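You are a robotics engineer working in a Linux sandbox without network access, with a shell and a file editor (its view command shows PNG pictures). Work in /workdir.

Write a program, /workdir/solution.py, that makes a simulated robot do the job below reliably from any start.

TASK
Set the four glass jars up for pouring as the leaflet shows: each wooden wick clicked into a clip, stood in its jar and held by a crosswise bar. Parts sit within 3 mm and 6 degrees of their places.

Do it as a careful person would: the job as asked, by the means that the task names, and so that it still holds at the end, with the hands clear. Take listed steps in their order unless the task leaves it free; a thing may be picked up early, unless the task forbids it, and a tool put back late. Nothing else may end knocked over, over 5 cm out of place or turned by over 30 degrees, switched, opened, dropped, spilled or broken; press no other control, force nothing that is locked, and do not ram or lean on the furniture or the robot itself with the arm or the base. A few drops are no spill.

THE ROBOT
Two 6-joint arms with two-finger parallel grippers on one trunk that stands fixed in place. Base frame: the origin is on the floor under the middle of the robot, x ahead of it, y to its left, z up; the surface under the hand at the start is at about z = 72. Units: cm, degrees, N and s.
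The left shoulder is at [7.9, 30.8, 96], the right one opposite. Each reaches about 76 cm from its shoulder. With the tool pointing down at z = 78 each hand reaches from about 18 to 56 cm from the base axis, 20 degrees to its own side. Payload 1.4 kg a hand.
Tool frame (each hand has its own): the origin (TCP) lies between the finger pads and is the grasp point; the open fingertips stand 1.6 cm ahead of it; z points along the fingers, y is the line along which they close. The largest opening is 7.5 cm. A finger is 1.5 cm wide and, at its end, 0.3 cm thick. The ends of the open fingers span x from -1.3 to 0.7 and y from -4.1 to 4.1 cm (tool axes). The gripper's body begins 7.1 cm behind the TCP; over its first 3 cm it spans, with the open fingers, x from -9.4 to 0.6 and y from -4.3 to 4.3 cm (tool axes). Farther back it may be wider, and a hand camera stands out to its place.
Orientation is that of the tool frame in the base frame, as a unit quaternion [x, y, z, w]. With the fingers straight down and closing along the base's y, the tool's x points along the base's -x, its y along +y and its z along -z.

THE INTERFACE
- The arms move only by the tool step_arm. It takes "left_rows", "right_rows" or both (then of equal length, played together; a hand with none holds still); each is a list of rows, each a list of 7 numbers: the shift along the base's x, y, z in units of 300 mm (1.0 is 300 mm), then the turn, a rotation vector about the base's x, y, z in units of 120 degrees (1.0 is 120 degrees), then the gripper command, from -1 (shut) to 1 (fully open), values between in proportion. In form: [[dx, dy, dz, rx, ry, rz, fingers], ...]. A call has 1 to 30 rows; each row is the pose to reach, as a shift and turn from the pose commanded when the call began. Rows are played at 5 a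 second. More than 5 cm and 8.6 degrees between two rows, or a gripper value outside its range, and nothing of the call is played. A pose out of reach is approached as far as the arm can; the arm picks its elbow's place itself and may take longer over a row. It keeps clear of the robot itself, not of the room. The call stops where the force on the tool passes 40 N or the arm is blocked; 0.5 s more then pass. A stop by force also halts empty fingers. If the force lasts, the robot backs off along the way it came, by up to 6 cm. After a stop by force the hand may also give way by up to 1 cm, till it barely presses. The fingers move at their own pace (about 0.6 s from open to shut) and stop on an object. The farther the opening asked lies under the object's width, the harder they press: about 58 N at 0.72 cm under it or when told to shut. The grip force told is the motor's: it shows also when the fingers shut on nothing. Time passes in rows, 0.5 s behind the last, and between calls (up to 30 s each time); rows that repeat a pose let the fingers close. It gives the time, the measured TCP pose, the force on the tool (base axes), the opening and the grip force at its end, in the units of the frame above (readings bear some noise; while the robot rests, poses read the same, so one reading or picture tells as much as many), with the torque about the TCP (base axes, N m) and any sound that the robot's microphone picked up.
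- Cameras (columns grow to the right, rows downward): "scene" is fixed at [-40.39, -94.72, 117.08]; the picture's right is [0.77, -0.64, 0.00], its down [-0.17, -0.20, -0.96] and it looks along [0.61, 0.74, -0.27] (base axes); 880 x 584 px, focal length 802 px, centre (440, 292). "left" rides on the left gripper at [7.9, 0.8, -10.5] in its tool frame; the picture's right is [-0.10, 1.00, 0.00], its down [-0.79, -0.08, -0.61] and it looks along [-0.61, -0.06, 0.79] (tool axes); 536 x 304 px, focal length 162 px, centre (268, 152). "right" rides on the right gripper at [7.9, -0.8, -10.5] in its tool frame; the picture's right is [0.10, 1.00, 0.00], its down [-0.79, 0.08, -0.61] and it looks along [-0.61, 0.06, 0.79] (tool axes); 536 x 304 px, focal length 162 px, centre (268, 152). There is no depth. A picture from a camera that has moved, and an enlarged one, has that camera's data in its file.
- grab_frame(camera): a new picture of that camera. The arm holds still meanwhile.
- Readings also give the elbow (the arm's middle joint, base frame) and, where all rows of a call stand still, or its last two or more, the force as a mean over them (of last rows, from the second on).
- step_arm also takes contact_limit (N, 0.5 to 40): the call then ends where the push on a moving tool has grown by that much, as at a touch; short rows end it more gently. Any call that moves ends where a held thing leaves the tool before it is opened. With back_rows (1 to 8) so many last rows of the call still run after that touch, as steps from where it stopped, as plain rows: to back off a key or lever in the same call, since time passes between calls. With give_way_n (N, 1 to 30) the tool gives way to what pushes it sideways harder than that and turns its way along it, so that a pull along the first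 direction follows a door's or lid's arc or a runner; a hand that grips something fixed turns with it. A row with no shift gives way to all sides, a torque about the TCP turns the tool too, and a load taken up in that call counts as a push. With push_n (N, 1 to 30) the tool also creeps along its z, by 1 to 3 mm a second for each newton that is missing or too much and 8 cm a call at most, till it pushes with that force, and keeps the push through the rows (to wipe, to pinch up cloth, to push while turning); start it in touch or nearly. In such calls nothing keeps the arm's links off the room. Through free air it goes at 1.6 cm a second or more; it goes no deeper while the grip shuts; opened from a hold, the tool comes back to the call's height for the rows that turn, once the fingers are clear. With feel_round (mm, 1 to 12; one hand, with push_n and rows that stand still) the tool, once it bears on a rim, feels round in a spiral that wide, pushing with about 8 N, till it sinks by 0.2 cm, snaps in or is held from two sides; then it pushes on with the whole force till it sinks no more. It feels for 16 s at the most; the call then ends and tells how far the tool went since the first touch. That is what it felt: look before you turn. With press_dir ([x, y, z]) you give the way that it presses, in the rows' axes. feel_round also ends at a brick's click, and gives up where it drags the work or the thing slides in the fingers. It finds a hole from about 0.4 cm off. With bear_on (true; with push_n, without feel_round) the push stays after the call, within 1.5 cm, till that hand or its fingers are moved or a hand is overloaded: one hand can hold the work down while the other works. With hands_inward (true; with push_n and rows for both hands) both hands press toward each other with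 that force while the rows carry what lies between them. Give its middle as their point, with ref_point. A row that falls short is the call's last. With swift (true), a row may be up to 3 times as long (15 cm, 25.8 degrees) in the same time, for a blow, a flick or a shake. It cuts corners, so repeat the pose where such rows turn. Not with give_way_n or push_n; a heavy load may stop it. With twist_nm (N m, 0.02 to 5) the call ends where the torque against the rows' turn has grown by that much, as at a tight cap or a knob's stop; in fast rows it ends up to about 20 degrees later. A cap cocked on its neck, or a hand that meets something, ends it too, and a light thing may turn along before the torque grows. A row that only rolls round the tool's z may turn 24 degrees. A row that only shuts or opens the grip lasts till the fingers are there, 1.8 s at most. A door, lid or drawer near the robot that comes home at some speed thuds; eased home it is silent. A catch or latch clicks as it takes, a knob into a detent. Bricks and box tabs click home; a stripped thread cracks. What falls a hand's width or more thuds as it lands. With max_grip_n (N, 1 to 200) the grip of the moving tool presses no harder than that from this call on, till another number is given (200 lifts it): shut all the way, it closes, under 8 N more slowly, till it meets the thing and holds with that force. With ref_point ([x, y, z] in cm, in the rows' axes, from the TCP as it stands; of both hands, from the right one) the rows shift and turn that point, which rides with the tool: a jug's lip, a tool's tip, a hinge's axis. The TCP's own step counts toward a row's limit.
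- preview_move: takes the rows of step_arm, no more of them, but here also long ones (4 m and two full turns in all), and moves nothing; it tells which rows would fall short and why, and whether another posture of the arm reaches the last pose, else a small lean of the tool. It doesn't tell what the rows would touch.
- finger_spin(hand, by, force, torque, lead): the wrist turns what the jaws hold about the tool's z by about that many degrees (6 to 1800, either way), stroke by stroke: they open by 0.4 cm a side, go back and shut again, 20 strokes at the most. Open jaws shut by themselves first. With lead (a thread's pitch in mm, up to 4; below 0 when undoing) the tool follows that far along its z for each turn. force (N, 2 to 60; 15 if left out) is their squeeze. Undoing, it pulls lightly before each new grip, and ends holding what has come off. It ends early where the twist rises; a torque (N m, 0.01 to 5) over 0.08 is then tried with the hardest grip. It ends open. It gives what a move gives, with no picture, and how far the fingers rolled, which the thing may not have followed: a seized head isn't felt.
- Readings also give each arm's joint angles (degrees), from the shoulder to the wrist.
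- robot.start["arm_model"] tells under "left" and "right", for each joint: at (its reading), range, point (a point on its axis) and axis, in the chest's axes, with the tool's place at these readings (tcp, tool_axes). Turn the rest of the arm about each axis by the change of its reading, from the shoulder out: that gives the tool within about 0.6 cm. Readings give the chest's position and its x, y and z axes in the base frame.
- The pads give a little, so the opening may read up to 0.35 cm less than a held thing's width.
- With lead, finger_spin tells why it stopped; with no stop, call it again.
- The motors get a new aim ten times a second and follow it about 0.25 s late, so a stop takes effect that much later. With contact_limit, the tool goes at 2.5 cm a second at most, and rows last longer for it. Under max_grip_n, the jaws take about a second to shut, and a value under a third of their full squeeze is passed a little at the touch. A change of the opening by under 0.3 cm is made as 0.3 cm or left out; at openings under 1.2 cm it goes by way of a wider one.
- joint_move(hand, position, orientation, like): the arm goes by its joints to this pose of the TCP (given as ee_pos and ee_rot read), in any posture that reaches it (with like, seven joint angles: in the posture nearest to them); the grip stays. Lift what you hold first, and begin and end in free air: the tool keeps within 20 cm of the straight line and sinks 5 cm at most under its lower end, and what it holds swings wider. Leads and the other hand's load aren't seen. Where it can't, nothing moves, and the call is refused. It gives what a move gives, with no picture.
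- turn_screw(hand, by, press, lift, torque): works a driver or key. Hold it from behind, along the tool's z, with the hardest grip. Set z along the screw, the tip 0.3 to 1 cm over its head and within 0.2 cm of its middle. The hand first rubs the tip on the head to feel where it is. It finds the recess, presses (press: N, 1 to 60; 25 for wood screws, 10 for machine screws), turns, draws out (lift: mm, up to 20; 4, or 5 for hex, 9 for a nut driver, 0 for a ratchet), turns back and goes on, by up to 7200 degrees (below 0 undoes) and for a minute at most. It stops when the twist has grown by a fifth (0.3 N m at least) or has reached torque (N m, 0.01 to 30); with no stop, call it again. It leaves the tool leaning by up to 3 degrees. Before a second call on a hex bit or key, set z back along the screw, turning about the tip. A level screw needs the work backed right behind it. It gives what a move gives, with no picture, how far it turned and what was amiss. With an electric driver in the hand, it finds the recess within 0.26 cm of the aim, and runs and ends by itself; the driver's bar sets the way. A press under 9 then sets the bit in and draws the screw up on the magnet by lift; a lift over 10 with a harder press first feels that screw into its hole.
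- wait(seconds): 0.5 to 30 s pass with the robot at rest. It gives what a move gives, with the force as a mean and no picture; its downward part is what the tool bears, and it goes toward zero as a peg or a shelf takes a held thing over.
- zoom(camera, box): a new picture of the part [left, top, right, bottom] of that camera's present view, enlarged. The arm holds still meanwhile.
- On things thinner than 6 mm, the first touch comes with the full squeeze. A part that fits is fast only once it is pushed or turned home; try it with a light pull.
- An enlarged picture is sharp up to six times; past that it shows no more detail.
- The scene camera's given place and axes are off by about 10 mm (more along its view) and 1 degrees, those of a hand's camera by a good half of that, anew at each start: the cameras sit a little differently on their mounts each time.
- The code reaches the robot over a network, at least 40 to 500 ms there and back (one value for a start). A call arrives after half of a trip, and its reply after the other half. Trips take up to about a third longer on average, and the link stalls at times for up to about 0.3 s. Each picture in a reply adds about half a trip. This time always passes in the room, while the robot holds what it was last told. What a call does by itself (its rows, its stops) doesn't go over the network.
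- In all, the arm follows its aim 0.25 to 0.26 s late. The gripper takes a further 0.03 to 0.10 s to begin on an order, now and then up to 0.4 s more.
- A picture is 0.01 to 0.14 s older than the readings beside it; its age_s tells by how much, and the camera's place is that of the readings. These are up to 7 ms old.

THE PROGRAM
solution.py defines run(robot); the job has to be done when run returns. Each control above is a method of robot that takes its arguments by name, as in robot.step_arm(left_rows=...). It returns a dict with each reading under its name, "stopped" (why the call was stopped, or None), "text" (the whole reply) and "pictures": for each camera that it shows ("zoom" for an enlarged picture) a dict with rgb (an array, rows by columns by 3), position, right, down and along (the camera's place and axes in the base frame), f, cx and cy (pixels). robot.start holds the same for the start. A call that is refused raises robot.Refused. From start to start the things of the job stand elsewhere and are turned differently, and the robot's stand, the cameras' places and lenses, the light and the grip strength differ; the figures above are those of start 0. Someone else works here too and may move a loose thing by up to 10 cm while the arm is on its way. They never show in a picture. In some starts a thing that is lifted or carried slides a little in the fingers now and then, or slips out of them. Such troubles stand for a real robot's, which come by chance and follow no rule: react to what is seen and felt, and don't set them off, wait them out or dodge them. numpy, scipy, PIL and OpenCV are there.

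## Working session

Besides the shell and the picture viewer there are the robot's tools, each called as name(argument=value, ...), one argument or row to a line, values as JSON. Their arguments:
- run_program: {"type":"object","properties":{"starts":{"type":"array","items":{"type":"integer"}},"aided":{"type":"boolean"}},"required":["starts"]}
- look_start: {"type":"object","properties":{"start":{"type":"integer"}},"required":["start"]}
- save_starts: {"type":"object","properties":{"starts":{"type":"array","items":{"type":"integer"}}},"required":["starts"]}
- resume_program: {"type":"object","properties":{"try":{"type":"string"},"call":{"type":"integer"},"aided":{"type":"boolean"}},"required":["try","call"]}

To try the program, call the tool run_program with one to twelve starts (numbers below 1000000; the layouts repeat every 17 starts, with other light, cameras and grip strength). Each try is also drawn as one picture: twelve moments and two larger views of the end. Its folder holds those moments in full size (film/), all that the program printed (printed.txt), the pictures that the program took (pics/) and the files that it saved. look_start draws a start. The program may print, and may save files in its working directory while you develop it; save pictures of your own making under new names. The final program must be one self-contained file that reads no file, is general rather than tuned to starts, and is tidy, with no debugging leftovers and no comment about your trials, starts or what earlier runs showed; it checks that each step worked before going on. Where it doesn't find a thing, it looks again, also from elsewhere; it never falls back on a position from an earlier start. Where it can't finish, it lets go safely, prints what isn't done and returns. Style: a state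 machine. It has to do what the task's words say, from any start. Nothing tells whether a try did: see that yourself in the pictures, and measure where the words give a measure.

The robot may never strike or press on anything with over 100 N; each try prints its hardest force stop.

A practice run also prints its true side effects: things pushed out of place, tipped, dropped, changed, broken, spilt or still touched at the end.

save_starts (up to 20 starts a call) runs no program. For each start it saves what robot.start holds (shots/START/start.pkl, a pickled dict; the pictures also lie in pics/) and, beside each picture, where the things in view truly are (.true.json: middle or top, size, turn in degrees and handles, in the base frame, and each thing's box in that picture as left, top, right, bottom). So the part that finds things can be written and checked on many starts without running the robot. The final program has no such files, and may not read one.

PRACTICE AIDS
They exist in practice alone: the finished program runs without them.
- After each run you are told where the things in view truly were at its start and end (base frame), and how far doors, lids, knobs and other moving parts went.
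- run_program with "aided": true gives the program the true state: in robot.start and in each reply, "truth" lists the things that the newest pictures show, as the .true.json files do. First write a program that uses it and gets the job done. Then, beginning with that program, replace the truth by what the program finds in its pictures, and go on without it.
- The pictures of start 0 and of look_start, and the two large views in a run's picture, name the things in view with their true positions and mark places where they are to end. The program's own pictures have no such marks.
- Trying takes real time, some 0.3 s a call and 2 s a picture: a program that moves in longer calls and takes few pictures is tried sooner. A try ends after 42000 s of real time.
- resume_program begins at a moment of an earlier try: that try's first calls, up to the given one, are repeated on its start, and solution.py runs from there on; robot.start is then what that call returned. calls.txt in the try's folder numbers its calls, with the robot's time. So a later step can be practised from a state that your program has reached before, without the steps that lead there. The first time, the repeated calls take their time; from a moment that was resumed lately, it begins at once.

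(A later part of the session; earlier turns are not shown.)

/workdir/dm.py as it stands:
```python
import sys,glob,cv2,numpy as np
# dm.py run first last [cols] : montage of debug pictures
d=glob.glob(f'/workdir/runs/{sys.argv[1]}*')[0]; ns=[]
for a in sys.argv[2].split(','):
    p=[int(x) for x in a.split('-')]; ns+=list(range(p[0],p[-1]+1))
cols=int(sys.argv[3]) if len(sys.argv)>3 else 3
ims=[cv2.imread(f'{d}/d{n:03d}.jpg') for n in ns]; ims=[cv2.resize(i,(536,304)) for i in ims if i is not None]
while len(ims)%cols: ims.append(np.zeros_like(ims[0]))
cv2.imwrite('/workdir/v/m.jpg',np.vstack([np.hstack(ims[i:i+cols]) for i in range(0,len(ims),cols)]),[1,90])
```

run_program(
  starts=[46,47,48,49,50,54],
)

```text
start 46: the program ran to its end; ended at 888 s after 686 calls; force stops 0; side effects: none; picture: runs/030_start46/film.png
truly, at the start (base frame, cm): pouring jig middle [40.2, 26.2, 73.4], turned 74.0 degrees; glass jar middle [36.9, 63.6, 75.8], turned -90.0 degrees; wick clip middle [43.0, 3.6, 73.4], turned 0.0 degrees; centring bar middle [27.9, 5.8, 72.8], turned 86.0 degrees; glass jar middle [36.9, 54.4, 75.8], turned -90.0 degrees; wick clip middle [43.0, -1.8, 73.4], turned 0.0 degrees; centring bar middle [34.7, -1.8, 73.6], turned 0.0 degrees; glass jar middle [46.1, 54.4, 75.8], turned -90.0 degrees; wick clip middle [45.4, -5.1, 73.4], turned 95.0 degrees; centring bar middle [34.7, -7.2, 73.6], turned 0.0 degrees; glass jar middle [46.1, 63.6, 75.8], turned -90.0 degrees; wick clip middle [46.3, -19.5, 72.6], turned -172.0 degrees; centring bar middle [39.3, -14.3, 73.2], turned -108.0 degrees; wooden wick middle [49.0, 3.7, 77.5], turned 0.0 degrees; wooden wick middle [49.0, -1.9, 77.5], turned 0.0 degrees; wooden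 wick middle [49.0, -7.1, 77.5], turned 0.0 degrees
truly, at the end (base frame, cm): pouring jig middle [40.2, 26.2, 73.4], turned 74.0 degrees; glass jar middle [41.3, 30.1, 76.4], turned 174.0 degrees; wick clip middle [43.5, 38.0, 74.1], turned -16.0 degrees; centring bar middle [39.1, 22.2, 79.9], turned 165.0 degrees; glass jar middle [36.8, 14.4, 76.4], turned -146.0 degrees; wick clip middle [41.3, 30.1, 74.1], turned -16.0 degrees; centring bar middle [43.5, 38.1, 79.9], turned -16.0 degrees; glass jar middle [39.0, 22.2, 76.4], turned -145.0 degrees; wick clip middle [39.1, 22.2, 74.1], turned 164.0 degrees; centring bar middle [41.3, 30.1, 79.9], turned -16.0 degrees; glass jar middle [43.5, 38.0, 76.4], turned -105.0 degrees; wick clip middle [36.8, 14.4, 74.1], turned -15.0 degrees; centring bar middle [36.9, 14.5, 79.9], turned -16.0 degrees; wooden wick middle [43.5, 38.0, 78.4], turned -16.0 degrees; wooden wick middle [41.3, 30.1, 78.4], turned -16.0 degrees; wooden wick middle [39.1, 22.2, 78.4], turned -16.0 degrees
all four jars are set up

start 47: the program ran to its end; ended at 1413 s after 938 calls; force stops 0; side effects: none; picture: runs/030_start47/film.png
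truly, at the start (base frame, cm): pouring jig middle [49.6, 7.6, 73.4], turned -104.0 degrees; glass jar middle [46.9, 43.6, 75.8], turned -90.0 degrees; wick clip middle [51.6, -16.6, 73.4], turned 0.0 degrees; centring bar middle [43.3, -16.6, 73.6], turned 0.0 degrees; glass jar middle [46.9, 34.4, 75.8], turned -90.0 degrees; wick clip middle [51.6, -22.0, 73.4], turned 0.0 degrees; centring bar middle [43.3, -22.0, 73.6], turned 0.0 degrees; glass jar middle [56.1, 34.4, 75.8], turned -90.0 degrees; wick clip middle [51.6, -27.4, 73.4], turned 0.0 degrees; centring bar middle [43.3, -27.4, 73.6], turned 0.0 degrees; glass jar middle [56.1, 43.6, 75.8], turned -90.0 degrees; wick clip middle [51.6, -32.8, 73.4], turned 0.0 degrees; centring bar middle [46.9, -34.3, 73.2], turned -76.0 degrees; wooden wick middle [57.6, -16.5, 77.5], turned 0.0 degrees; wooden wick middle [57.6, -22.1, 77.5], turned 0.0 degrees; wooden wick middle [57.6, -27.3, 77.5], turned 0.0 degrees
truly, at the end (base frame, cm): pouring jig middle [50.2, 7.1, 73.4], turned -107.0 degrees; glass jar middle [57.3, 43.5, 75.2], turned -81.0 degrees; wick clip middle [51.4, 11.1, 74.1], turned -17.0 degrees; centring bar middle [51.4, 11.1, 79.9], turned 163.0 degrees; glass jar middle [46.6, -4.6, 76.4], turned -88.0 degrees; wick clip middle [49.0, 3.3, 74.2], turned -17.0 degrees; centring bar middle [49.0, 3.1, 79.9], turned -17.0 degrees; glass jar middle [49.0, 3.1, 76.4], turned -105.0 degrees; wick clip middle [46.7, -4.6, 74.1], turned -16.0 degrees; centring bar middle [46.6, -4.6, 79.9], turned -16.0 degrees; glass jar middle [51.3, 11.1, 76.4], turned -126.0 degrees; wick clip middle [51.6, -32.8, 73.4], turned 0.0 degrees; centring bar middle [46.9, -34.3, 73.2], turned -76.0 degrees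; wooden wick middle [51.4, 11.1, 78.4], turned -17.0 degrees; wooden wick middle [48.9, 3.2, 78.4], turned -17.0 degrees; wooden wick middle [46.7, -4.6, 78.4], turned -16.0 degrees
the left hand does not come to its place
the jar does not go down to its place
a jar is not where it was
the left arm stopped in row 8 (left hand): the held thing left the tool; the commanded pose is now the measured one
the jar does not come down on the table
a jar is not where it was
the jar does not come down on the table
the jar does not come down on the table
there is no place for the jar
there is no place for the jar
there is no place for the jar
there is no place for the jar
there is no place for the jar
there is no place for the jar
there is no place for the jar
there is no place for the jar
there is no place for the jar
there is no place for the jar
there is no place for the jar
there is no place for the jar
a bar is not where it was
the bar does not go down to its place
not done: jar at pocket 1, clipped wick at pocket 1, bar at pocket 1

start 48: the program ran to its end; ended at 967 s after 764 calls; force stops 0; side effects: none; picture: runs/030_start48/film.png
truly, at the start (base frame, cm): pouring jig middle [48.7, 9.4, 73.4], turned -97.0 degrees; glass jar middle [46.9, 43.6, 75.8], turned -90.0 degrees; centring bar middle [40.9, -16.6, 73.2], turned -177.0 degrees; glass jar middle [46.9, 34.4, 75.8], turned -90.0 degrees; wick clip middle [51.7, -23.0, 73.4], turned 106.0 degrees; centring bar middle [44.7, -21.8, 73.6], turned 0.0 degrees; glass jar middle [56.1, 34.4, 75.8], turned -90.0 degrees; wick clip middle [53.0, -27.2, 73.4], turned 0.0 degrees; centring bar middle [44.7, -27.2, 73.6], turned 0.0 degrees; glass jar middle [56.1, 43.6, 75.8], turned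 -90.0 degrees; wick clip middle [45.7, -38.1, 72.6], turned 153.0 degrees; centring bar middle [42.9, -33.2, 73.6], turned 0.0 degrees; wooden wick middle [59.0, -16.3, 77.5], turned 0.0 degrees; wooden wick middle [59.0, -21.9, 77.5], turned 0.0 degrees; wooden wick middle [59.0, -27.1, 77.5], turned 0.0 degrees; wooden wick middle [59.0, -32.7, 77.5], turned 0.0 degrees
truly, at the end (base frame, cm): pouring jig middle [48.7, 9.4, 73.4], turned -97.0 degrees; glass jar middle [49.2, 13.5, 76.4], turned -97.0 degrees; wick clip middle [50.3, 21.6, 74.1], turned 173.0 degrees; centring bar middle [47.3, -2.8, 79.9], turned 173.0 degrees; glass jar middle [47.2, -2.8, 76.4], turned -176.0 degrees; wick clip middle [48.2, 5.3, 74.1], turned 173.0 degrees; centring bar middle [50.2, 21.5, 79.9], turned 173.0 degrees; glass jar middle [48.2, 5.3, 76.4], turned -171.0 degrees; wick clip middle [49.2, 13.5, 74.1], turned 173.0 degrees; centring bar middle [49.1, 13.5, 79.9], turned 173.0 degrees; glass jar middle [50.2, 21.6, 76.4], turned -117.0 degrees; wick clip middle [47.2, -2.8, 74.1], turned 173.0 degrees; centring bar middle [48.3, 5.3, 79.9], turned -7.0 degrees; wooden wick middle [50.3, 21.6, 78.4], turned 173.0 degrees; wooden wick middle [49.2, 13.5, 78.4], turned 173.0 degrees; wooden wick middle [48.2, 5.3, 78.4], turned -7.0 degrees
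the left arm stopped in row 10 (left hand): the held thing left the tool; the commanded pose is now the measured one
all four jars are set up

start 49: the program ran to its end; ended at 1323 s after 980 calls; force stops 0; side effects: none; picture: runs/030_start49/film.png
truly, at the start (base frame, cm): pouring jig middle [51.6, 19.2, 73.4], turned -92.0 degrees; glass jar middle [46.9, 53.6, 75.8], turned -90.0 degrees; wick clip middle [49.2, -5.2, 73.4], turned -14.0 degrees; centring bar middle [40.7, -6.7, 73.2], turned 5.0 degrees; glass jar middle [46.9, 44.4, 75.8], turned -90.0 degrees; wick clip middle [55.5, -11.0, 73.4], turned 49.0 degrees; centring bar middle [44.7, -11.8, 73.6], turned 0.0 degrees; glass jar middle [56.1, 44.4, 75.8], turned -90.0 degrees; wick clip middle [51.0, -17.3, 73.4], turned -167.0 degrees; centring bar middle [44.7, -17.2, 73.6], turned 0.0 degrees; glass jar middle [56.1, 53.6, 75.8], turned -90.0 degrees; wick clip middle [47.3, -29.5, 72.6], turned 118.0 degrees; centring bar middle [40.0, -26.0, 73.2], turned -83.0 degrees; wooden wick middle [59.0, -6.3, 77.5], turned 0.0 degrees; wooden wick middle [59.0, -11.9, 77.5], turned 0.0 degrees; wooden wick middle [59.0, -17.1, 77.5], turned 0.0 degrees
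truly, at the end (base frame, cm): pouring jig middle [51.6, 19.2, 73.4], turned -92.0 degrees; glass jar middle [51.7, 23.3, 76.4], turned -91.0 degrees; wick clip middle [52.1, 31.4, 74.1], turned -2.0 degrees; centring bar middle [51.4, 15.1, 79.9], turned -3.0 degrees; glass jar middle [51.1, 6.9, 76.4], turned -111.0 degrees; wick clip middle [51.8, 23.2, 74.1], turned -3.0 degrees; centring bar middle [52.1, 31.5, 79.9], turned -2.0 degrees; glass jar middle [51.3, 15.1, 76.4], turned -112.0 degrees; wick clip middle [51.4, 15.1, 74.1], turned 178.0 degrees; centring bar middle [51.8, 23.2, 79.9], turned 177.0 degrees; glass jar middle [52.1, 31.4, 76.4], turned -112.0 degrees; wick clip middle [50.9, 6.9, 74.2], turned 178.0 degrees; centring bar middle [51.1, 6.9, 79.9], turned 178.0 degrees; wooden wick middle [51.0, 6.9, 78.4], turned -2.0 degrees; wooden wick middle [51.8, 23.2, 78.4], turned -3.0 degrees; wooden wick middle [51.4, 15.1, 78.4], turned -2.0 degrees
a bar is not where it was
a bar is not where it was
a bar is not where it was
all four jars are set up

start 50: the program ran to its end; ended at 1044 s after 805 calls; force stops 0; side effects: none; picture: runs/030_start50/film.png
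truly, at the start (base frame, cm): pouring jig middle [49.3, 21.3, 73.4], turned -100.0 degrees; glass jar middle [46.9, 58.6, 75.8], turned -90.0 degrees; wick clip middle [50.3, -1.7, 73.4], turned -41.0 degrees; centring bar middle [43.5, -0.8, 73.6], turned 1.0 degrees; glass jar middle [46.9, 49.4, 75.8], turned -90.0 degrees; wick clip middle [53.0, -6.8, 73.4], turned 0.0 degrees; centring bar middle [44.7, -6.8, 73.6], turned 0.0 degrees; glass jar middle [56.1, 49.4, 75.8], turned -90.0 degrees; wick clip middle [53.0, -12.2, 73.4], turned 0.0 degrees; centring bar middle [44.7, -12.2, 73.6], turned 0.0 degrees; glass jar middle [56.1, 58.6, 75.8], turned -90.0 degrees; wick clip middle [48.1, -17.6, 73.4], turned -58.0 degrees; centring bar middle [42.5, -22.4, 73.2], turned 104.0 degrees; wooden wick middle [59.0, -1.3, 77.5], turned 0.0 degrees; wooden wick middle [59.0, -6.9, 77.5], turned 0.0 degrees; wooden wick middle [59.0, -12.1, 77.5], turned 0.0 degrees
truly, at the end (base frame, cm): pouring jig middle [49.3, 21.3, 73.4], turned -100.0 degrees; glass jar middle [50.0, 25.4, 76.4], turned -100.0 degrees; wick clip middle [47.2, 9.2, 74.2], turned -10.0 degrees; centring bar middle [51.5, 33.4, 79.9], turned -10.0 degrees; glass jar middle [47.1, 9.2, 76.4], turned -121.0 degrees; wick clip middle [51.5, 33.4, 74.1], turned -10.0 degrees; centring bar middle [50.0, 25.4, 79.9], turned -10.0 degrees; glass jar middle [48.5, 17.2, 76.4], turned -100.0 degrees; wick clip middle [50.0, 25.4, 74.1], turned -10.0 degrees; centring bar middle [48.6, 17.2, 79.9], turned -10.0 degrees; glass jar middle [51.5, 33.4, 76.4], turned -120.0 degrees; wick clip middle [48.6, 17.3, 74.2], turned -10.0 degrees; centring bar middle [47.2, 9.3, 79.9], turned 171.0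 degrees; wooden wick middle [47.2, 9.2, 78.4], turned -10.0 degrees; wooden wick middle [48.6, 17.3, 78.4], turned -10.0 degrees; wooden wick middle [50.0, 25.4, 78.4], turned -10.0 degrees
all four jars are set up

start 54: the program ran to its end; ended at 1092 s after 830 calls; force stops 1, the hardest at 40 N; side effects: none; picture: runs/030_start54/film.png
truly, at the start (base frame, cm): pouring jig middle [36.9, 12.2, 73.4], turned -91.0 degrees; glass jar middle [31.9, 48.6, 75.8], turned -90.0 degrees; wick clip middle [40.1, -12.9, 73.4], turned -111.0 degrees; centring bar middle [29.7, -11.4, 73.6], turned 0.0 degrees; glass jar middle [31.9, 39.4, 75.8], turned -90.0 degrees; wick clip middle [38.0, -16.8, 73.4], turned 0.0 degrees; centring bar middle [29.7, -16.8, 73.6], turned 0.0 degrees; glass jar middle [40.9, 40.6, 75.8], turned -78.0 degrees; wick clip middle [39.8, -24.5, 73.4], turned 72.0 degrees; centring bar middle [29.7, -22.2, 73.6], turned 0.0 degrees; glass jar middle [41.1, 48.6, 75.8], turned -90.0 degrees; wick clip middle [36.1, -32.6, 72.6], turned 124.0 degrees; centring bar middle [26.8, -29.2, 73.2], turned -15.0 degrees; wooden wick middle [44.0, -11.3, 77.5], turned 0.0 degrees; wooden wick middle [44.0, -16.9, 77.5], turned 0.0 degrees; wooden wick middle [44.0, -22.1, 77.5], turned 0.0 degrees
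truly, at the end (base frame, cm): pouring jig middle [36.9, 12.2, 73.4], turned -91.0 degrees; glass jar middle [36.9, 16.3, 76.4], turned 128.0 degrees; wick clip middle [37.1, 25.8, 74.5], turned -179.0 degrees; centring bar middle [36.8, 8.0, 79.9], turned -1.0 degrees; glass jar middle [37.3, 24.9, 77.0], turned -64.0 degrees; wick clip middle [36.9, 16.3, 74.1], turned -2.0 degrees; centring bar middle [36.9, 16.3, 79.9], turned 178.0 degrees; glass jar middle [36.6, -0.1, 76.4], turned -179.0 degrees; wick clip middle [36.7, 8.1, 74.1], turned -1.0 degrees; centring bar middle [36.6, -0.1, 79.9], turned -1.0 degrees; glass jar middle [36.7, 8.1, 76.4], turned -152.0 degrees; wick clip middle [36.7, 0.0, 74.1], turned 177.0 degrees; centring bar middle [26.8, -29.2, 73.2], turned -15.0 degrees; wooden wick middle [37.4, 26.5, 78.7], turned 1.0 degrees; wooden wick middle [36.9, 16.3, 78.4], turned -2.0 degrees; wooden wick middle [36.7, 8.1, 78.4], turned -1.0 degrees
the left arm stopped in row 5 (left hand): the force on the tool passed its limit at 40 N (the readings are from after the stop); the commanded pose is now the measured one
the wick does not stand ready for its bar
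a clipped wick is not where it was
not done: clipped wick at pocket 1, bar at pocket 1
```

```bash
cd /workdir && grep -n -E "TROUBLE|REPLY" runs/030_start47/dbg.txt | cut -c1-200 | head -12; grep -n "" runs/030_start47/dbg.txt | sed -n '18,175p' | grep -v -E "flatten|survey" | cut -c1-175
```

```text
202:[69 c132] TROUBLE the left hand does not come to its place
235:[78 c155] TROUBLE the jar does not go down to its place
265:[89 c176] TROUBLE a jar is not where it was
341:[120 c232] REPLY step_arm stopped in row 8 (left hand): the held thing left the tool; the commanded pose is now the measured one ['stopped in row 8 (left hand): the held thing left the tool; the c
342:[120 c232] TROUBLE the left arm stopped in row 8 (left hand): the held thing left the tool; the commanded pose is now the measured one
385:[139 c262] TROUBLE the jar does not come down on the table
421:[155 c289] TROUBLE a jar is not where it was
470:[177 c324] TROUBLE the jar does not come down on the table
493:[187 c339] TROUBLE the jar does not come down on the table
502:[189 c343] TROUBLE there is no place for the jar
511:[191 c347] TROUBLE there is no place for the jar
520:[193 c351] TROUBLE there is no place for the jar
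23:[9 c19] scan bar 0.8 [ 43.43 -27.5   72.8   -0.06   0.01  -0.68]
24:[9 c19] scan bar 0.79 [ 43.5  -22.1   72.8    0.02  -0.    -0.79]
25:[9 c19] scan bar 0.78 [ 47.01 -34.37  72.26   5.44   1.14 102.48]
26:[9 c19] scan bar 0.73 [ 43.59 -16.71  72.8    0.04  -0.01  -0.78]
35:[10 c19] scan clip 0.71 [ 51.93 -16.8   72.8    0.08  -0.03  -0.55]
36:[10 c19] scan clip 0.7 [ 51.85 -22.23  72.8    0.05  -0.01  -0.48]
37:[10 c19] scan clip 0.69 [ 51.76 -27.64  72.8   -0.     0.01  -1.17]
38:[10 c19] scan clip 0.67 [ 51.68 -33.03  72.8   -0.02  -0.01  -0.15]
39:[11 c19] == choose 13.4
40:[11 c19] == search 13.4
41:[11 c19] travel right [ 27. -42.  98.   0.   0. -30.] height 93.15 q [-30.   9.  97.  80.  90.  -3.]
42:[11 c20]   miss [-0.18 -0.8   0.45 -0.56  0.15  0.14] [-1. -1. -1.  1. -1. -1.] [-0.04 -0.1   0.11] [-0.6  1.4 -0.4]
43:[11 c20] travel left [48.69 36.2  95.67  0.   -9.95  0.  ] height 95.67 q [-9. 34. 66. 67. 88. -8.]
44:[11 c21]   miss [ 0.18 -0.34  0.29 -0.43  0.12  0.66] [ 1.  1. -1.  1. -1. -1.] [ 0.09 -0.14  0.12] [4.6 0.2 0.7]
45:[12 c22] anchor left jig 0.71 370 [ 0.52  0.08 -0.81 -1.1   1.14 -0.84] fix [ 0.13 -0.41  0.44  3.08  0.37 -0.25]
47:[17 c27] scan jar 0.81 [57.26 34.15 72.21 -0.08 -0.69  0.  ]
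48:[17 c27] scan jar 0.81 [57.4  43.42 72.22  0.12 -0.9  -0.  ]
49:[17 c27] scan jar 0.79 [48.1  43.55 72.16  0.07 -0.45 -0.  ]
50:[17 c27] scan jar 0.74 [47.96 34.27 72.3  -0.46 -1.16  0.  ]
51:[18 c27] == resume 27.2
52:[18 c27] == choose 27.2
53:[18 c27] chosen 3 left jar 1.79 [47.96 34.27 72.3  -0.46 -1.16  0.  ] lean 28.0
54:[18 c27] == fetch 27.2
55:[18 c27] travel left [ 47.76  34.35  82.3  -17.7  -21.62 -40.21] height 82.3 q [-11.  25. 112.  18.  69. -46.]
56:[18 c28]   miss [ 0.31  0.39 -0.3   0.89  0.69  0.62] [-1.  1.  1. -1. -1. -1.] [-0.28 -0.11 -0.26] [1.7 0.2 0. ]
57:[19 c29] find jar 0.74 134 [-0.14  0.18  0.41  0.18  0.68 -0.  ] at [47.81 34.46 72.71 -0.28 -0.48  0.  ]
58:[19 c30]   miss [ 0.07  0.41 -0.    0.01 -0.16 -0.09] [-1. -1. -1.  1. -1. -1.] [-0.08 -0.11 -0.28] [ 1.1  0.8 -2.2]
59:[20 c31] find jar 0.73 132 [ 0.05 -0.02  0.04  0.26 -0.05 -0.  ] at [47.79 34.48 72.44  0.26 -0.05 -0.  ]
60:[20 c32]   miss [-0.06 -0.45 -0.28  0.31 -0.28  0.11] [ 1.  1.  1. -1.  1.  1.] [ 0.21 -0.    0.41] [ 1.   0.5 -0.1]
61:[21 c33] find jar 0.7 125 [-0.02 -0.03  0.03  0.11  0.35  0.  ] at [47.77 34.44 72.47  0.37  0.3   0.  ]
62:[21 c33] steer 0.21 [0.2  0.04]
63:[21 c34]   trim [0.2  0.04] [0.  0.5] [-0.05  0.01 -0.03  0.69 -0.02 -0.11] -1.19
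64:[22 c35] find jar 0.7 134 [-0.01  0.03 -0.02 -0.03  0.06  0.  ] at [47.76 34.47 72.45  0.34  0.36  0.  ]
65:[22 c35] steer 0.05 [-0.05 -0.01]
66:[22 c35] grasp error [-0.05 -0.01  0.32 -0.41 -0.22  0.01]
67:[22 c37]   miss [0.05 0.64 0.31 0.05 0.02 0.11] [ 0. -1. -1.  1.  0.  0.] [-0.39 -0.11 -0.59] [ 1.7  1.  -2.8]
68:[22 c37] == deliver 48.2
69:[23 c38] load jar 0.74 94 [ 0.04  0.03 -0.    0.2  -0.2  -0.  ] in hand [ 0.14  0.05  0.29 -0.25  0.41  0.13] width 5.52
70:[23 c38] seating 0.0
71:[23 c38] == install 48.2
72:[23 c38] travel left [ 46.93  -4.31  82.25 -15.92 -22.12 -35.08] height 83.37 q [41. 43. 84. 20. 93.  6.]
73:[23 c39]   miss [ 0.01 -0.56  0.6   0.11 -0.17  0.02] [ 1.  1.  1. -1.  1.  1.] [-0.23  0.12  0.14] [-2.6  2.4 -0.4]
74:[24 c40] anchor left jig 0.7 190 [ 0.12  1.85 -0.32  0.23 -0.54 -0.09] fix [ 0.64 -0.33 -0.68  4.86 -0.38 -1.02]
75:[25 c41] load jar 0.79 95 [ 0.01 -0.   -0.   -0.07  0.02  0.  ] in hand [ 0.14  0.05  0.3  -0.18  0.38  0.1 ] width 5.52
76:[25 c42]   miss [-0.03  0.02  0.51  0.14  0.03 -0.08] [ 1.  1. -1. -1.  1.  1.] [-0.23  0.27 -0.33] [-2.   1.8 -1.4]
77:[26 c43] anchor left jig 0.7 158 [ 0.05  0.1  -0.01  0.16 -0.05  0.11] fix [ 0.76  1.52 -1.    4.59  0.03 -1.37]
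78:[26 c43] steer 0.61 [-0.32  0.52]
79:[26 c44]   trim [-0.32  0.52] [ 0.18 -1.4 ] [ 0.24 -0.01 -0.06 -0.78  0.09 -0.06] -1.39
80:[26 c45]   trim [-0.18  0.15] [-0.   -0.55] [ 0.    0.01  0.01 -0.3   0.    0.05] -1.52
81:[26 c46]   trim [-0.09  0.06] [-0.   -0.27] [-0.01  0.   -0.02 -0.01  0.   -0.  ] -1.65
82:[26 c47]   trim [-0.08  0.06] [-0.   -0.24] [ 0.    0.    0.02 -0.07 -0.   -0.  ] -1.73
83:[27 c48] anchor left jig 0.7 164 [ 0.1   0.12 -0.06 -0.01  0.07  0.11] fix [ 0.81  1.62 -1.01  4.67  0.21 -1.35]
84:[27 c48] steer 0.15 [0.05 0.14]
85:[27 c49]   trim [0.05 0.14] [ 0.15 -0.15] [ 0.1   0.01  0.01 -0.2  -0.01  0.02] -1.71
86:[28 c50] anchor left jig 0.7 163 [ 0.03  0.04  0.01 -0.03 -0.02 -0.02] fix [ 0.91  1.74 -1.07  4.72  0.22 -1.23]
87:[28 c50] steer 0.09 [0.07 0.06]
88:[28 c51] entered [-0.03  0.09  1.32  0.23  0.06 -0.15]
89:[28 c52]   miss [-0.06 -0.25 -0.06  0.2   0.04  0.09] [ 0.  1.  1. -1.  0.  1.] [0.07 0.02 0.23] [ 2.2 -3.3  0.1]
90:[29 c53] anchor left jig 0.67 151 [ 0.01 -0.05  0.02  0.06 -0.07  0.28] fix [ 0.94  1.78 -1.06  4.68  0.2  -1.24]
91:[30 c54] load jar 0.85 39 [-0.02  0.02  0.01  0.18  0.03 -0.  ] in hand [ 0.16  0.05  0.28 -0.3   0.51  0.16] width 5.52
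92:[30 c54] seated [ 0.07 -0.01  0.01  0.15 -0.13  0.44] [ 2.2 -3.3  0.1]
93:[30 c57]   miss [ 0.02  0.24  0.32 -0.79 -0.03  0.02] [ 0. -1. -1.  1.  0.  0.] [ 0.05 -0.09 -0.27] [-1.7  1.  -1.5]
94:[30 c57] == inspect 80.0
95:[31 c58] anchor left jig 0.71 201 [-0.07  0.03 -0.02 -0.19 -0.03 -0.35] fix [ 0.95  1.73 -1.04  4.68  0.43 -1.04]
96:[32 c59] find jar 0.76 77 [-0.07 -0.01 -0.07 -0.5  -0.35 -0.  ] at [47.01 -4.32 72.99 -0.33 -0.51  5.23]
97:[32 c59] RESULT jar 3 [ 0.02 -0.   -0.04] 0.61 0 True
98:[32 c59] == choose 80.0
99:[32 c59] == search 80.0
100:[32 c59] travel left [48.69 36.2  95.67  0.   -9.95  0.  ] height 84.59 q [-6. 30. 69. 67. 89. -5.]
101:[32 c60]   miss [-0.13 -0.03 -0.81 -0.14  0.08  0.02] [-1.  1. -1.  1. -1. -1.] [0.36 0.16 0.41] [2.3 0.2 0.4]
102:[33 c61] anchor left jig 0.69 349 [-0.22 -1.86  0.68 -0.79 -0.05  0.36] fix [ 0.87  1.76 -1.06  4.52  0.15 -1.28]
104:[38 c66] scan jar 0.82 [48.07 43.59 72.21  0.14 -0.29 -0.  ]
105:[38 c66] scan jar 0.82 [57.38 43.47 72.22  0.23 -0.59 -0.  ]
106:[38 c66] scan jar 0.8 [57.24 34.19 72.21  0.03 -0.52 -0.  ]
107:[39 c66] == resume 85.2
108:[39 c66] == choose 85.2
109:[39 c66] chosen 2 left jar 1.32 [57.24 34.19 72.21  0.03 -0.52 -0.  ] lean 20.0
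110:[39 c66] == fetch 85.2
111:[39 c66] travel left [ 57.15  34.19  82.21   0.02 -20.08  -0.01] height 82.21 q [-5. 45. 78. 32. 89. -4.]
112:[39 c67]   miss [-0.03  0.09 -0.05  0.38 -0.04 -0.14] [ 1.  1. -1. -1.  0.  1.] [-0.16  0.01 -0.1 ] [ 0.6 -0.3 -0.3]
113:[40 c68] find jar 0.82 134 [ 0.04  0.18  0.45  0.03 -0.35  0.  ] at [57.28 34.38 72.67  0.06 -0.87 -0.  ]
114:[40 c69]   miss [ 0.1   0.35 -0.24 -0.36  0.06  0.03] [-1. -1.  1. -1.  0.  0.] [ 0.21 -0.06 -0.13] [ 5.1  0.5 -0.7]
115:[41 c70] find jar 0.81 134 [-0.02  0.09  0.11  0.04  0.08 -0.  ] at [57.12 34.45 72.51  0.04  0.08  0.  ]
116:[41 c71]   miss [ 0.06 -0.71  0.43 -0.43 -0.05  0.02] [-1.  1.  1. -1.  0. -1.] [ 0.15 -0.05  0.44] [-6.1 -0.8 -0.5]
117:[42 c72] find jar 0.76 134 [-0.02  0.08 -0.04  0.05  0.52  0.  ] at [57.1  34.53 72.47  0.09  0.61  0.  ]
118:[42 c72] steer 0.18 [ 0.13 -0.13]
119:[42 c72] grasp error [ 0.12 -0.13  0.49 -0.04 -1.25 -0.06]
120:[42 c74]   miss [ 0.07  0.44  0.63 -0.03  0.01  0.08] [ 0. -1. -1.  1.  0.  0.] [-0.45 -0.11 -0.7 ] [ 0.1 -0.4 -3.1]
121:[42 c74] == deliver 103.0
122:[43 c75] load jar 0.77 95 [-0.01  0.01  0.02 -0.08 -0.11 -0.  ] in hand [ 0.38  0.01  0.35  0.08  1.13 -0.02] width 5.45
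123:[43 c75] seating 0.01
124:[43 c75] == install 103.0
125:[43 c75] travel left [ 49.27   3.53  82.39  -5.35 -19.95 -15.25] height 83.47 q [33. 43. 82. 30. 97. 17.]
126:[43 c76]   miss [ 0.1  -0.11 -0.23  0.61 -0.01 -0.02] [ 1.  1.  1. -1.  1.  1.] [-0.13 -0.02  0.15] [ 1.3 -1.7 -1.4]
127:[44 c77] anchor left jig 0.67 321 [-0.06  1.36 -0.05  0.11 -1.04 -0.38] fix [ 0.66 -0.1  -0.64  5.41 -0.53 -0.75]
128:[45 c78] load jar 0.77 96 [-0.    0.   -0.02  0.12  0.09  0.  ] in hand [ 0.39  0.01  0.37 -0.01  1.26  0.01] width 5.45
129:[45 c79]   miss [-0.1  -0.27  0.39 -0.17 -0.05  0.06] [ 1.  1. -1. -1. -1.  1.] [-0.03  0.1   0.05] [-4.2  2.8 -0.9]
130:[46 c80] anchor left jig 0.68 306 [ 0.09  0.1   0.02  0.07 -0.09  0.14] fix [ 0.59  1.25 -0.69  4.52 -0.07 -1.36]
131:[46 c80] steer 0.41 [-0.19  0.37]
132:[46 c81]   trim [-0.19  0.37] [ 0.23 -0.79] [ 0.19  0.02 -0.08 -0.74 -0.    0.  ] -1.73
133:[47 c82] anchor left jig 0.69 308 [-0.03  0.01 -0.04  0.02  0.07 -0.04] fix [ 0.69  1.35 -0.67  4.5   0.08 -1.27]
134:[47 c82] steer 0.02 [0.01 0.01]
135:[47 c83] entered [-0.09  0.04  1.26  0.2   0.33  0.01]
136:[47 c84]   miss [ 0.01 -0.16 -0.13  0.18  0.03  0.  ] [ 0.  1.  1. -1.  0.  0.] [ 0.04 -0.02  0.18] [ 0.2 -0.3 -0.2]
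137:[48 c85] anchor left jig 0.66 275 [ 0.01 -0.    0.04  0.06  0.04  0.08] fix [ 0.66  1.36 -0.71  4.56  0.04 -1.31]
138:[49 c86] load jar 0.82 39 [-0.03  0.02  0.01  0.05  0.06 -0.  ] in hand [ 0.42  0.02  0.34 -0.04  1.32  0.02] width 5.45
139:[49 c86] seated [ 0.02 -0.01 -0.01  0.07 -0.01  0.08] [ 0.2 -0.3 -0.2]
140:[49 c89]   miss [ 0.02  0.18 -0.62 -0.02 -0.01 -0.01] [ 0. -1. -1.  1.  0.  0.] [ 0.24 -0.18  0.18] [ 5.8 -3.2 -0.4]
141:[49 c89] == inspect 126.5
142:[50 c90] anchor left jig 0.69 349 [-0.04  0.03 -0.05 -0.13 -0.12 -0.07] fix [ 0.67  1.36 -0.67  4.64  0.1  -1.25]
143:[51 c91] find jar 0.82 78 [-0.1   0.01 -0.07 -0.04  0.49  0.  ] at [ 49.08   3.61  72.98   0.05   0.49 -15.13]
144:[51 c91] RESULT jar 2 [-0.06  0.01 -0.05] 0.49 0 True
145:[51 c91] == choose 126.5
146:[51 c91] == search 126.5
147:[51 c91] travel left [48.69 36.2  95.67  0.   -9.95  0.  ] height 83.64 q [-6. 31. 68. 67. 89. -5.]
148:[51 c92]   miss [-0.18 -0.32  0.16 -0.4   0.12  0.04] [-1.  1. -1.  1. -1. -1.] [0.09 0.18 0.16] [0.8 0.4 0.3]
149:[52 c93] anchor left jig 0.65 355 [ 0.14 -1.56  0.69 -0.29  0.42  0.5 ] fix [ 0.62  1.39 -0.72  4.46  0.04 -1.3 ]
151:[57 c98] scan jar 0.82 [47.92 43.71 72.6   0.54  0.2   0.  ]
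152:[57 c98] scan jar 0.81 [57.22 43.61 72.52  0.57 -0.13 -0.  ]
153:[58 c98] == resume 131.0
154:[58 c98] == choose 131.0
155:[58 c98] chosen 1 left jar 1.33 [47.92 43.71 72.6   0.54  0.2   0.  ] lean 20.0
156:[58 c98] == fetch 131.0
157:[58 c98] travel left [ 47.96  43.62  82.6   13.11 -14.82  39.8 ] height 82.6 q [-18.  31. 102.  24.  98.  22.]
158:[58 c99]   miss [-0.05 -0.02  0.44  0.45 -0.23 -0.48] [-1.  1.  1. -1.  1.  1.] [-0.45 -0.14 -0.25] [-0.9  0.4 -0.9]
159:[59 c100] find jar 0.76 134 [ 0.06  0.78  0.43  0.68 -0.56 -0.01] at [47.98 44.49 73.03  1.22 -0.36 -0.01]
160:[59 c101]   miss [ 0.02 -0.53  0.08 -0.68 -0.13 -0.08] [-1. -1. -1. -1.  1. -1.] [0.34 0.06 0.42] [-0.9 -0.8  0.3]
161:[60 c102] find jar 0.77 134 [-0.08  0.04  0.13 -0.09  0.09 -0.  ] at [47.84 44.33 72.53 -0.09  0.09 -0.  ]
162:[60 c103]   miss [-0.01 -0.1   0.16 -0.23 -0.15 -0.09] [-1.  1.  1. -1.  0.  0.] [ 0.02 -0.03  0.02] [-2.9  0.  -1.4]
163:[61 c104] find jar 0.76 134 [ 0.06  0.1   0.01 -0.33  0.5  -0.  ] at [47.9  44.44 72.54 -0.42  0.59 -0.01]
164:[61 c104] steer 0.17 [-0.07 -0.15]
165:[61 c104] grasp error [-0.08 -0.16  0.01  0.27 -0.69 -0.13]
166:[61 c106]   miss [0.06 0.42 0.05 0.14 0.08 0.07] [ 0. -1. -1.  1.  0.  0.] [-0.18 -0.08 -0.34] [ 0.   1.  -1.9]
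167:[61 c106] == deliver 149.7
168:[62 c107] load jar 0.34 91 [-0.4  -0.27  0.21 -0.64  1.16  0.  ] in hand [ 0.29  0.05 -0.31 -0.24  2.    0.08] width 5.45
169:[62 c107] seating 0.01
170:[62 c107] == install 149.7
171:[62 c107] travel left [ 51.14  11.54  81.94  -5.32 -19.54 -15.23] height 81.94 q [23. 38. 90. 25. 94.  8.]
172:[62 c108]   miss [-0.21  0.27  0.52  6.41  1.43 -0.35] [ 1.  1. -1.  1. -1. -1.] [-2.58  1.75 -1.03] [-7.   3.6 -0.6]
173:[63 c109] anchor left jig 0.62 268 [-0.95  1.69  0.21  0.86 -1.1   1.61] fix [ 0.76 -0.17 -0.64  5.66 -1.09 -0.39]
174:[64 c110] load jar 0.37 90 [-0.44  0.07  0.35 -0.36 -0.91 -0.05] in hand [ 0.25 -0.01 -0.4   0.13 -0.27 -0.05] width 5.45
175:[64 c111]   miss [-0.03 -0.29 -0.18  2.5   0.43 -0.06] [ 1.  1. -1. -1. -1.  0.] [-0.71  0.49  0.06] [0.5 0.2 0. ]
```

```bash
cd /workdir && grep -n "" runs/030_start47/dbg.txt | sed -n '176,275p' | grep -v -E "flatten|survey|trim" | cut -c1-165; python dm.py 030_start47 61-64,69,70,76,77,78,89 3
```

```text
176:[65 c112] anchor left jig 0.63 291 [ 0.14  0.12 -0.14 -0.02 -0.36  0.04] fix [-0.18  1.52 -0.43  5.08  0.54  0.81]
177:[65 c112] steer 1.23 [-0.92  0.82]
182:[66 c117] anchor left jig 0.61 303 [ 0.04 -0.01 -0.09 -0.06  0.02  0.04] fix [-0.05  1.64 -0.57  4.74  0.67  0.81]
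183:[66 c117] steer 0.39 [-0.38  0.11]
188:[67 c122] anchor left jig 0.62 305 [-0.02 -0.03 -0.01  0.13 -0.01 -0.12] fix [-0.01  1.63 -0.65  4.74  0.63  0.87]
189:[67 c122] steer 0.33 [-0.32  0.07]
194:[68 c127] anchor left jig 0.62 309 [-0.05  0.02 -0.02  0.   -0.03  0.15] fix [-0.03  1.6  -0.66  4.78  0.69  0.7 ]
195:[68 c127] steer 0.14 [-0.14 -0.02]
200:[69 c132] anchor left jig 0.62 312 [-0.17  0.08 -0.11  0.23  0.34  0.1 ] fix [-0.08  1.62 -0.68  4.76  0.77  0.84]
201:[69 c132] steer 0.42 [ 0.35 -0.23]
202:[69 c132] TROUBLE the left hand does not come to its place
203:[69 c132] == recover 191.4
204:[69 c134]   miss [ 0.01  0.14  0.46 -0.63 -0.    0.  ] [ 0. -1. -1.  1.  0.  0.] [-0.02 -0.   -0.29] [-2.7  0.6 -2.5]
205:[70 c135] load jar 0.37 110 [-0.   -0.13 -2.57 -1.33 -1.13 -0.06] in hand [ 0.85 -0.15  2.43  0.93 -0.74 -0.33] width 5.45
206:[70 c135] == resume 196.0
207:[70 c135] == deliver 196.0
208:[71 c136] load jar 0.35 108 [-0.14 -0.11 -2.6  -1.17 -0.17 -0.04] in hand [ 0.99 -0.17  2.41  1.02  0.22 -0.37] width 5.45
209:[71 c136] seating 0.01
210:[71 c136] == install 196.0
211:[71 c136] travel left [ 51.14  11.54  81.94  -5.32 -19.54 -15.23] height 81.94 q [24. 42. 83. 29. 92.  7.]
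212:[71 c137]   miss [ 0.32  0.23  0.01 -0.14 -0.25  0.08] [-1.  1.  1. -1. -1.  0.] [-0.15 -0.33 -0.18] [ 2.8 -0.7 -1.6]
213:[72 c138] anchor left jig 0.63 320 [ 0.08 -0.23  0.09 -0.28 -0.27 -0.16] fix [-0.25  1.7  -0.78  5.16  0.88  0.9 ]
214:[73 c139] load jar 0.39 105 [-0.24  0.1  -1.98  0.48  1.46 -0.  ] in hand [ 0.86  0.05  1.8  -0.06  2.23  0.01] width 5.45
215:[73 c140]   miss [ 0.11  0.18 -0.3   0.21 -0.02  0.04] [-1.  1.  1. -1.  1. -1.] [ 0.   -0.12 -0.02] [ 4.6 -1.1 -1.1]
216:[74 c141] anchor left jig 0.61 304 [-0.01  0.02  0.03 -0.04 -0.08  0.07] fix [-0.17  1.46 -0.69  4.8   0.69  0.81]
217:[74 c141] steer 0.28 [-0.28  0.02]
222:[75 c146] anchor left jig 0.6 313 [ 0.01  0.04 -0.05  0.1  -0.06 -0.02] fix [-0.18  1.49 -0.67  4.71  0.71  0.88]
223:[75 c146] steer 0.45 [ 0.41 -0.2 ]
228:[76 c151] anchor left jig 0.61 309 [ 0.02  0.02  0.01 -0.02  0.03  0.08] fix [-0.17  1.53 -0.71  4.69  0.8   0.82]
229:[76 c151] steer 0.06 [ 0.04 -0.05]
230:[76 c152] entered [ 0.18 -0.17  1.9  -0.17 -0.23  0.05]
231:[76 c153]   miss [ 0.03 -1.2  -0.3  -0.93  0.07 -0.12] [-1.  1.  1. -1.  0. -1.] [ 0.85 -0.37  1.27] [-1.4  1.   1.3]
232:[77 c154] anchor left jig 0.62 304 [ 0.08  0.04  0.09 -0.05 -0.15  0.01] fix [-0.14  1.55 -0.71  4.72  0.81  0.9 ]
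233:[78 c155] load jar 0.34 99 [-0.28 -0.03 -0.75 -0.19  0.97 -0.01] in hand [ 0.44 -0.09  0.63  0.41  1.58 -0.16] width 5.45
234:[78 c155] seated [ 1.13 -0.41  1.12 -0.93 -2.41 -0.1 ] [-1.4  1.   1.3]
235:[78 c155] TROUBLE the jar does not go down to its place
236:[78 c155] == recover 224.3
237:[78 c157]   miss [-0.03 -0.08  0.61 -0.66  0.01 -0.01] [ 0. -1. -1.  1.  0.  0.] [-0.04  0.05 -0.18] [-3.1  1.4 -2.5]
238:[79 c158] load jar 0.34 94 [-0.94  0.23  0.02  1.96  8.08 -0.03] in hand [ 0.78 -0.03 -0.35  0.22  9.01 -0.1 ] width 5.45
239:[79 c158] == resume 229.6
240:[79 c158] == deliver 229.6
241:[80 c159] load jar 0.34 107 [-0.09  0.   -2.5  -0.36 -0.82 -0.  ] in hand [ 0.98 -0.01  2.3   0.12 -0.19 -0.05] width 5.45
242:[80 c159] seating inf
243:[80 c159] relaying 8.9
244:[80 c159] == set_down 229.6
245:[80 c159] travel left [ 40.19   7.91  80.21 -13.26 -15.3  -40.91] height 87.71 q [ 34.  29. 110.  16.  87.  -7.]
246:[80 c160]   miss [ 0.23  0.12  0.07  0.14 -0.23  0.07] [ 1.  1.  1. -1. -1. -1.] [-0.25 -0.12 -0.13] [ 0.5 -0.1 -2.2]
247:[81 c161] anchor left jig 0.66 210 [ 0.28 -0.05  0.    0.04 -0.05  0.17] fix [-0.06  1.6  -0.62  4.57  0.83  0.9 ]
248:[82 c162] load jar 0.3 93 [ 0.21 -0.08 -0.06  0.01 -0.55  0.01] in hand [-0.27  0.07  0.18 -0.35  0.29  0.12] width 5.45
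249:[82 c163]   miss [ 0.23  0.07 -0.31  0.12  0.15  0.17] [-1.  1.  1. -1.  1.  0.] [ 0.04 -0.2   0.08] [ 1.7 -0.2 -1.3]
250:[83 c164] anchor left jig 0.64 207 [ 0.08  0.07 -0.02 -0.03 -0.28  0.2 ] fix [ 0.21  1.54 -0.62  4.54  0.94  1.03]
251:[83 c164] steer 0.12 [-0.11  0.05]
252:[84 c166] anchor left jig 0.59 209 [-0.05  0.05  0.09 -0.29 -0.43 -0.44] fix [ 0.29  1.62 -0.64  4.28  1.14  1.17]
253:[85 c167] load jar 0.33 92 [ 0.15  0.11  0.13  0.48 -0.71  0.03] in hand [-0.17  0.18 -0.06 -0.79  0.48  0.26] width 5.45
254:[85 c167] landed [-0.32  0.22 -0.41  0.38  0.31 -0.18] [-2.3  1.4  1.5]
255:[85 c167] grounded [-0.62  0.54]
256:[85 c168]   miss [-0.01  0.05 -0.31 -0.01  0.01  0.36] [ 1.  1. -1.  1.  0.  1.] [ 0.16 -0.13  0.1 ] [ 1.5 -0.7 -1. ]
257:[86 c169] anchor left jig 0.62 200 [ 0.01 -0.04 -0.15  0.14  0.02  0.19] fix [ 0.24  1.66 -0.55  3.79  0.97  0.76]
258:[86 c169] steer 0.05 [-0.01 -0.05]
259:[87 c171] anchor left jig 0.6 200 [ 0.02 -0.04  0.19  0.03  0.14 -0.01] fix [ 0.25  1.62 -0.7   3.88  1.14  0.9 ]
260:[88 c172] load jar 0.34 88 [ 0.1  -0.12  0.03  0.54  0.84 -0.01] in hand [ 0.02  0.   -0.46  0.13  1.69 -0.04] width 5.45
261:[88 c172] landed [-0.25  0.07 -0.34  0.6   1.04  0.54] [-4.3  2.2  3.7]
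262:[88 c172] grounded [-0.51  0.33]
263:[88 c175]   miss [-0.07 -0.76  0.11 -0.77 -0.06 -0.08] [ 0. -1. -1.  1.  0.  0.] [ 0.38 -0.21  0.56] [-3.   2.6 -0.7]
264:[89 c176] find jar 0.29 131 [-1.28  1.1  -0.13  0.75  0.59 -0.01] at [ 38.54   9.15  71.98   1.37   1.55 -80.42]
265:[89 c176] TROUBLE a jar is not where it was
266:[89 c176] == recover 254.7
267:[89 c179]   miss [ 0.03 -0.45 -0.17 -0.41 -0.04  0.04] [ 0. -1. -1.  1.  0.  0.] [ 0.25 -0.22  0.45] [ 0.8  0.1 -0.6]
268:[89 c179] == resume 260.9
269:[89 c179] == search 260.9
270:[89 c179] travel left [36.7   7.59 92.93  0.   -9.95  0.  ] height 87.45 q [37. 22. 87. 58. 95. 35.]
271:[89 c180]   miss [ 0.03 -0.39  0.1  -0.42 -0.19 -0.15] [ 1. -1. -1.  1.  1.  1.] [ 0.08 -0.13  0.22] [0.6 0.5 0. ]
272:[90 c181] anchor left jig 0.66 344 [-0.04 -0.    0.27  0.11  0.87  0.03] fix [ 0.27  1.58 -0.51  4.01  1.08  0.9 ]
273:[91 c182] find jar 0.2 68 [-1.16 -0.26 -0.08  0.04  0.57  0.  ] at [ 50.14  11.24  72.95   0.04   0.57 -15.23]
275:[96 c187] scan jar 0.6 [49.82  3.44 72.32 -0.43 -1.24  0.01]
```

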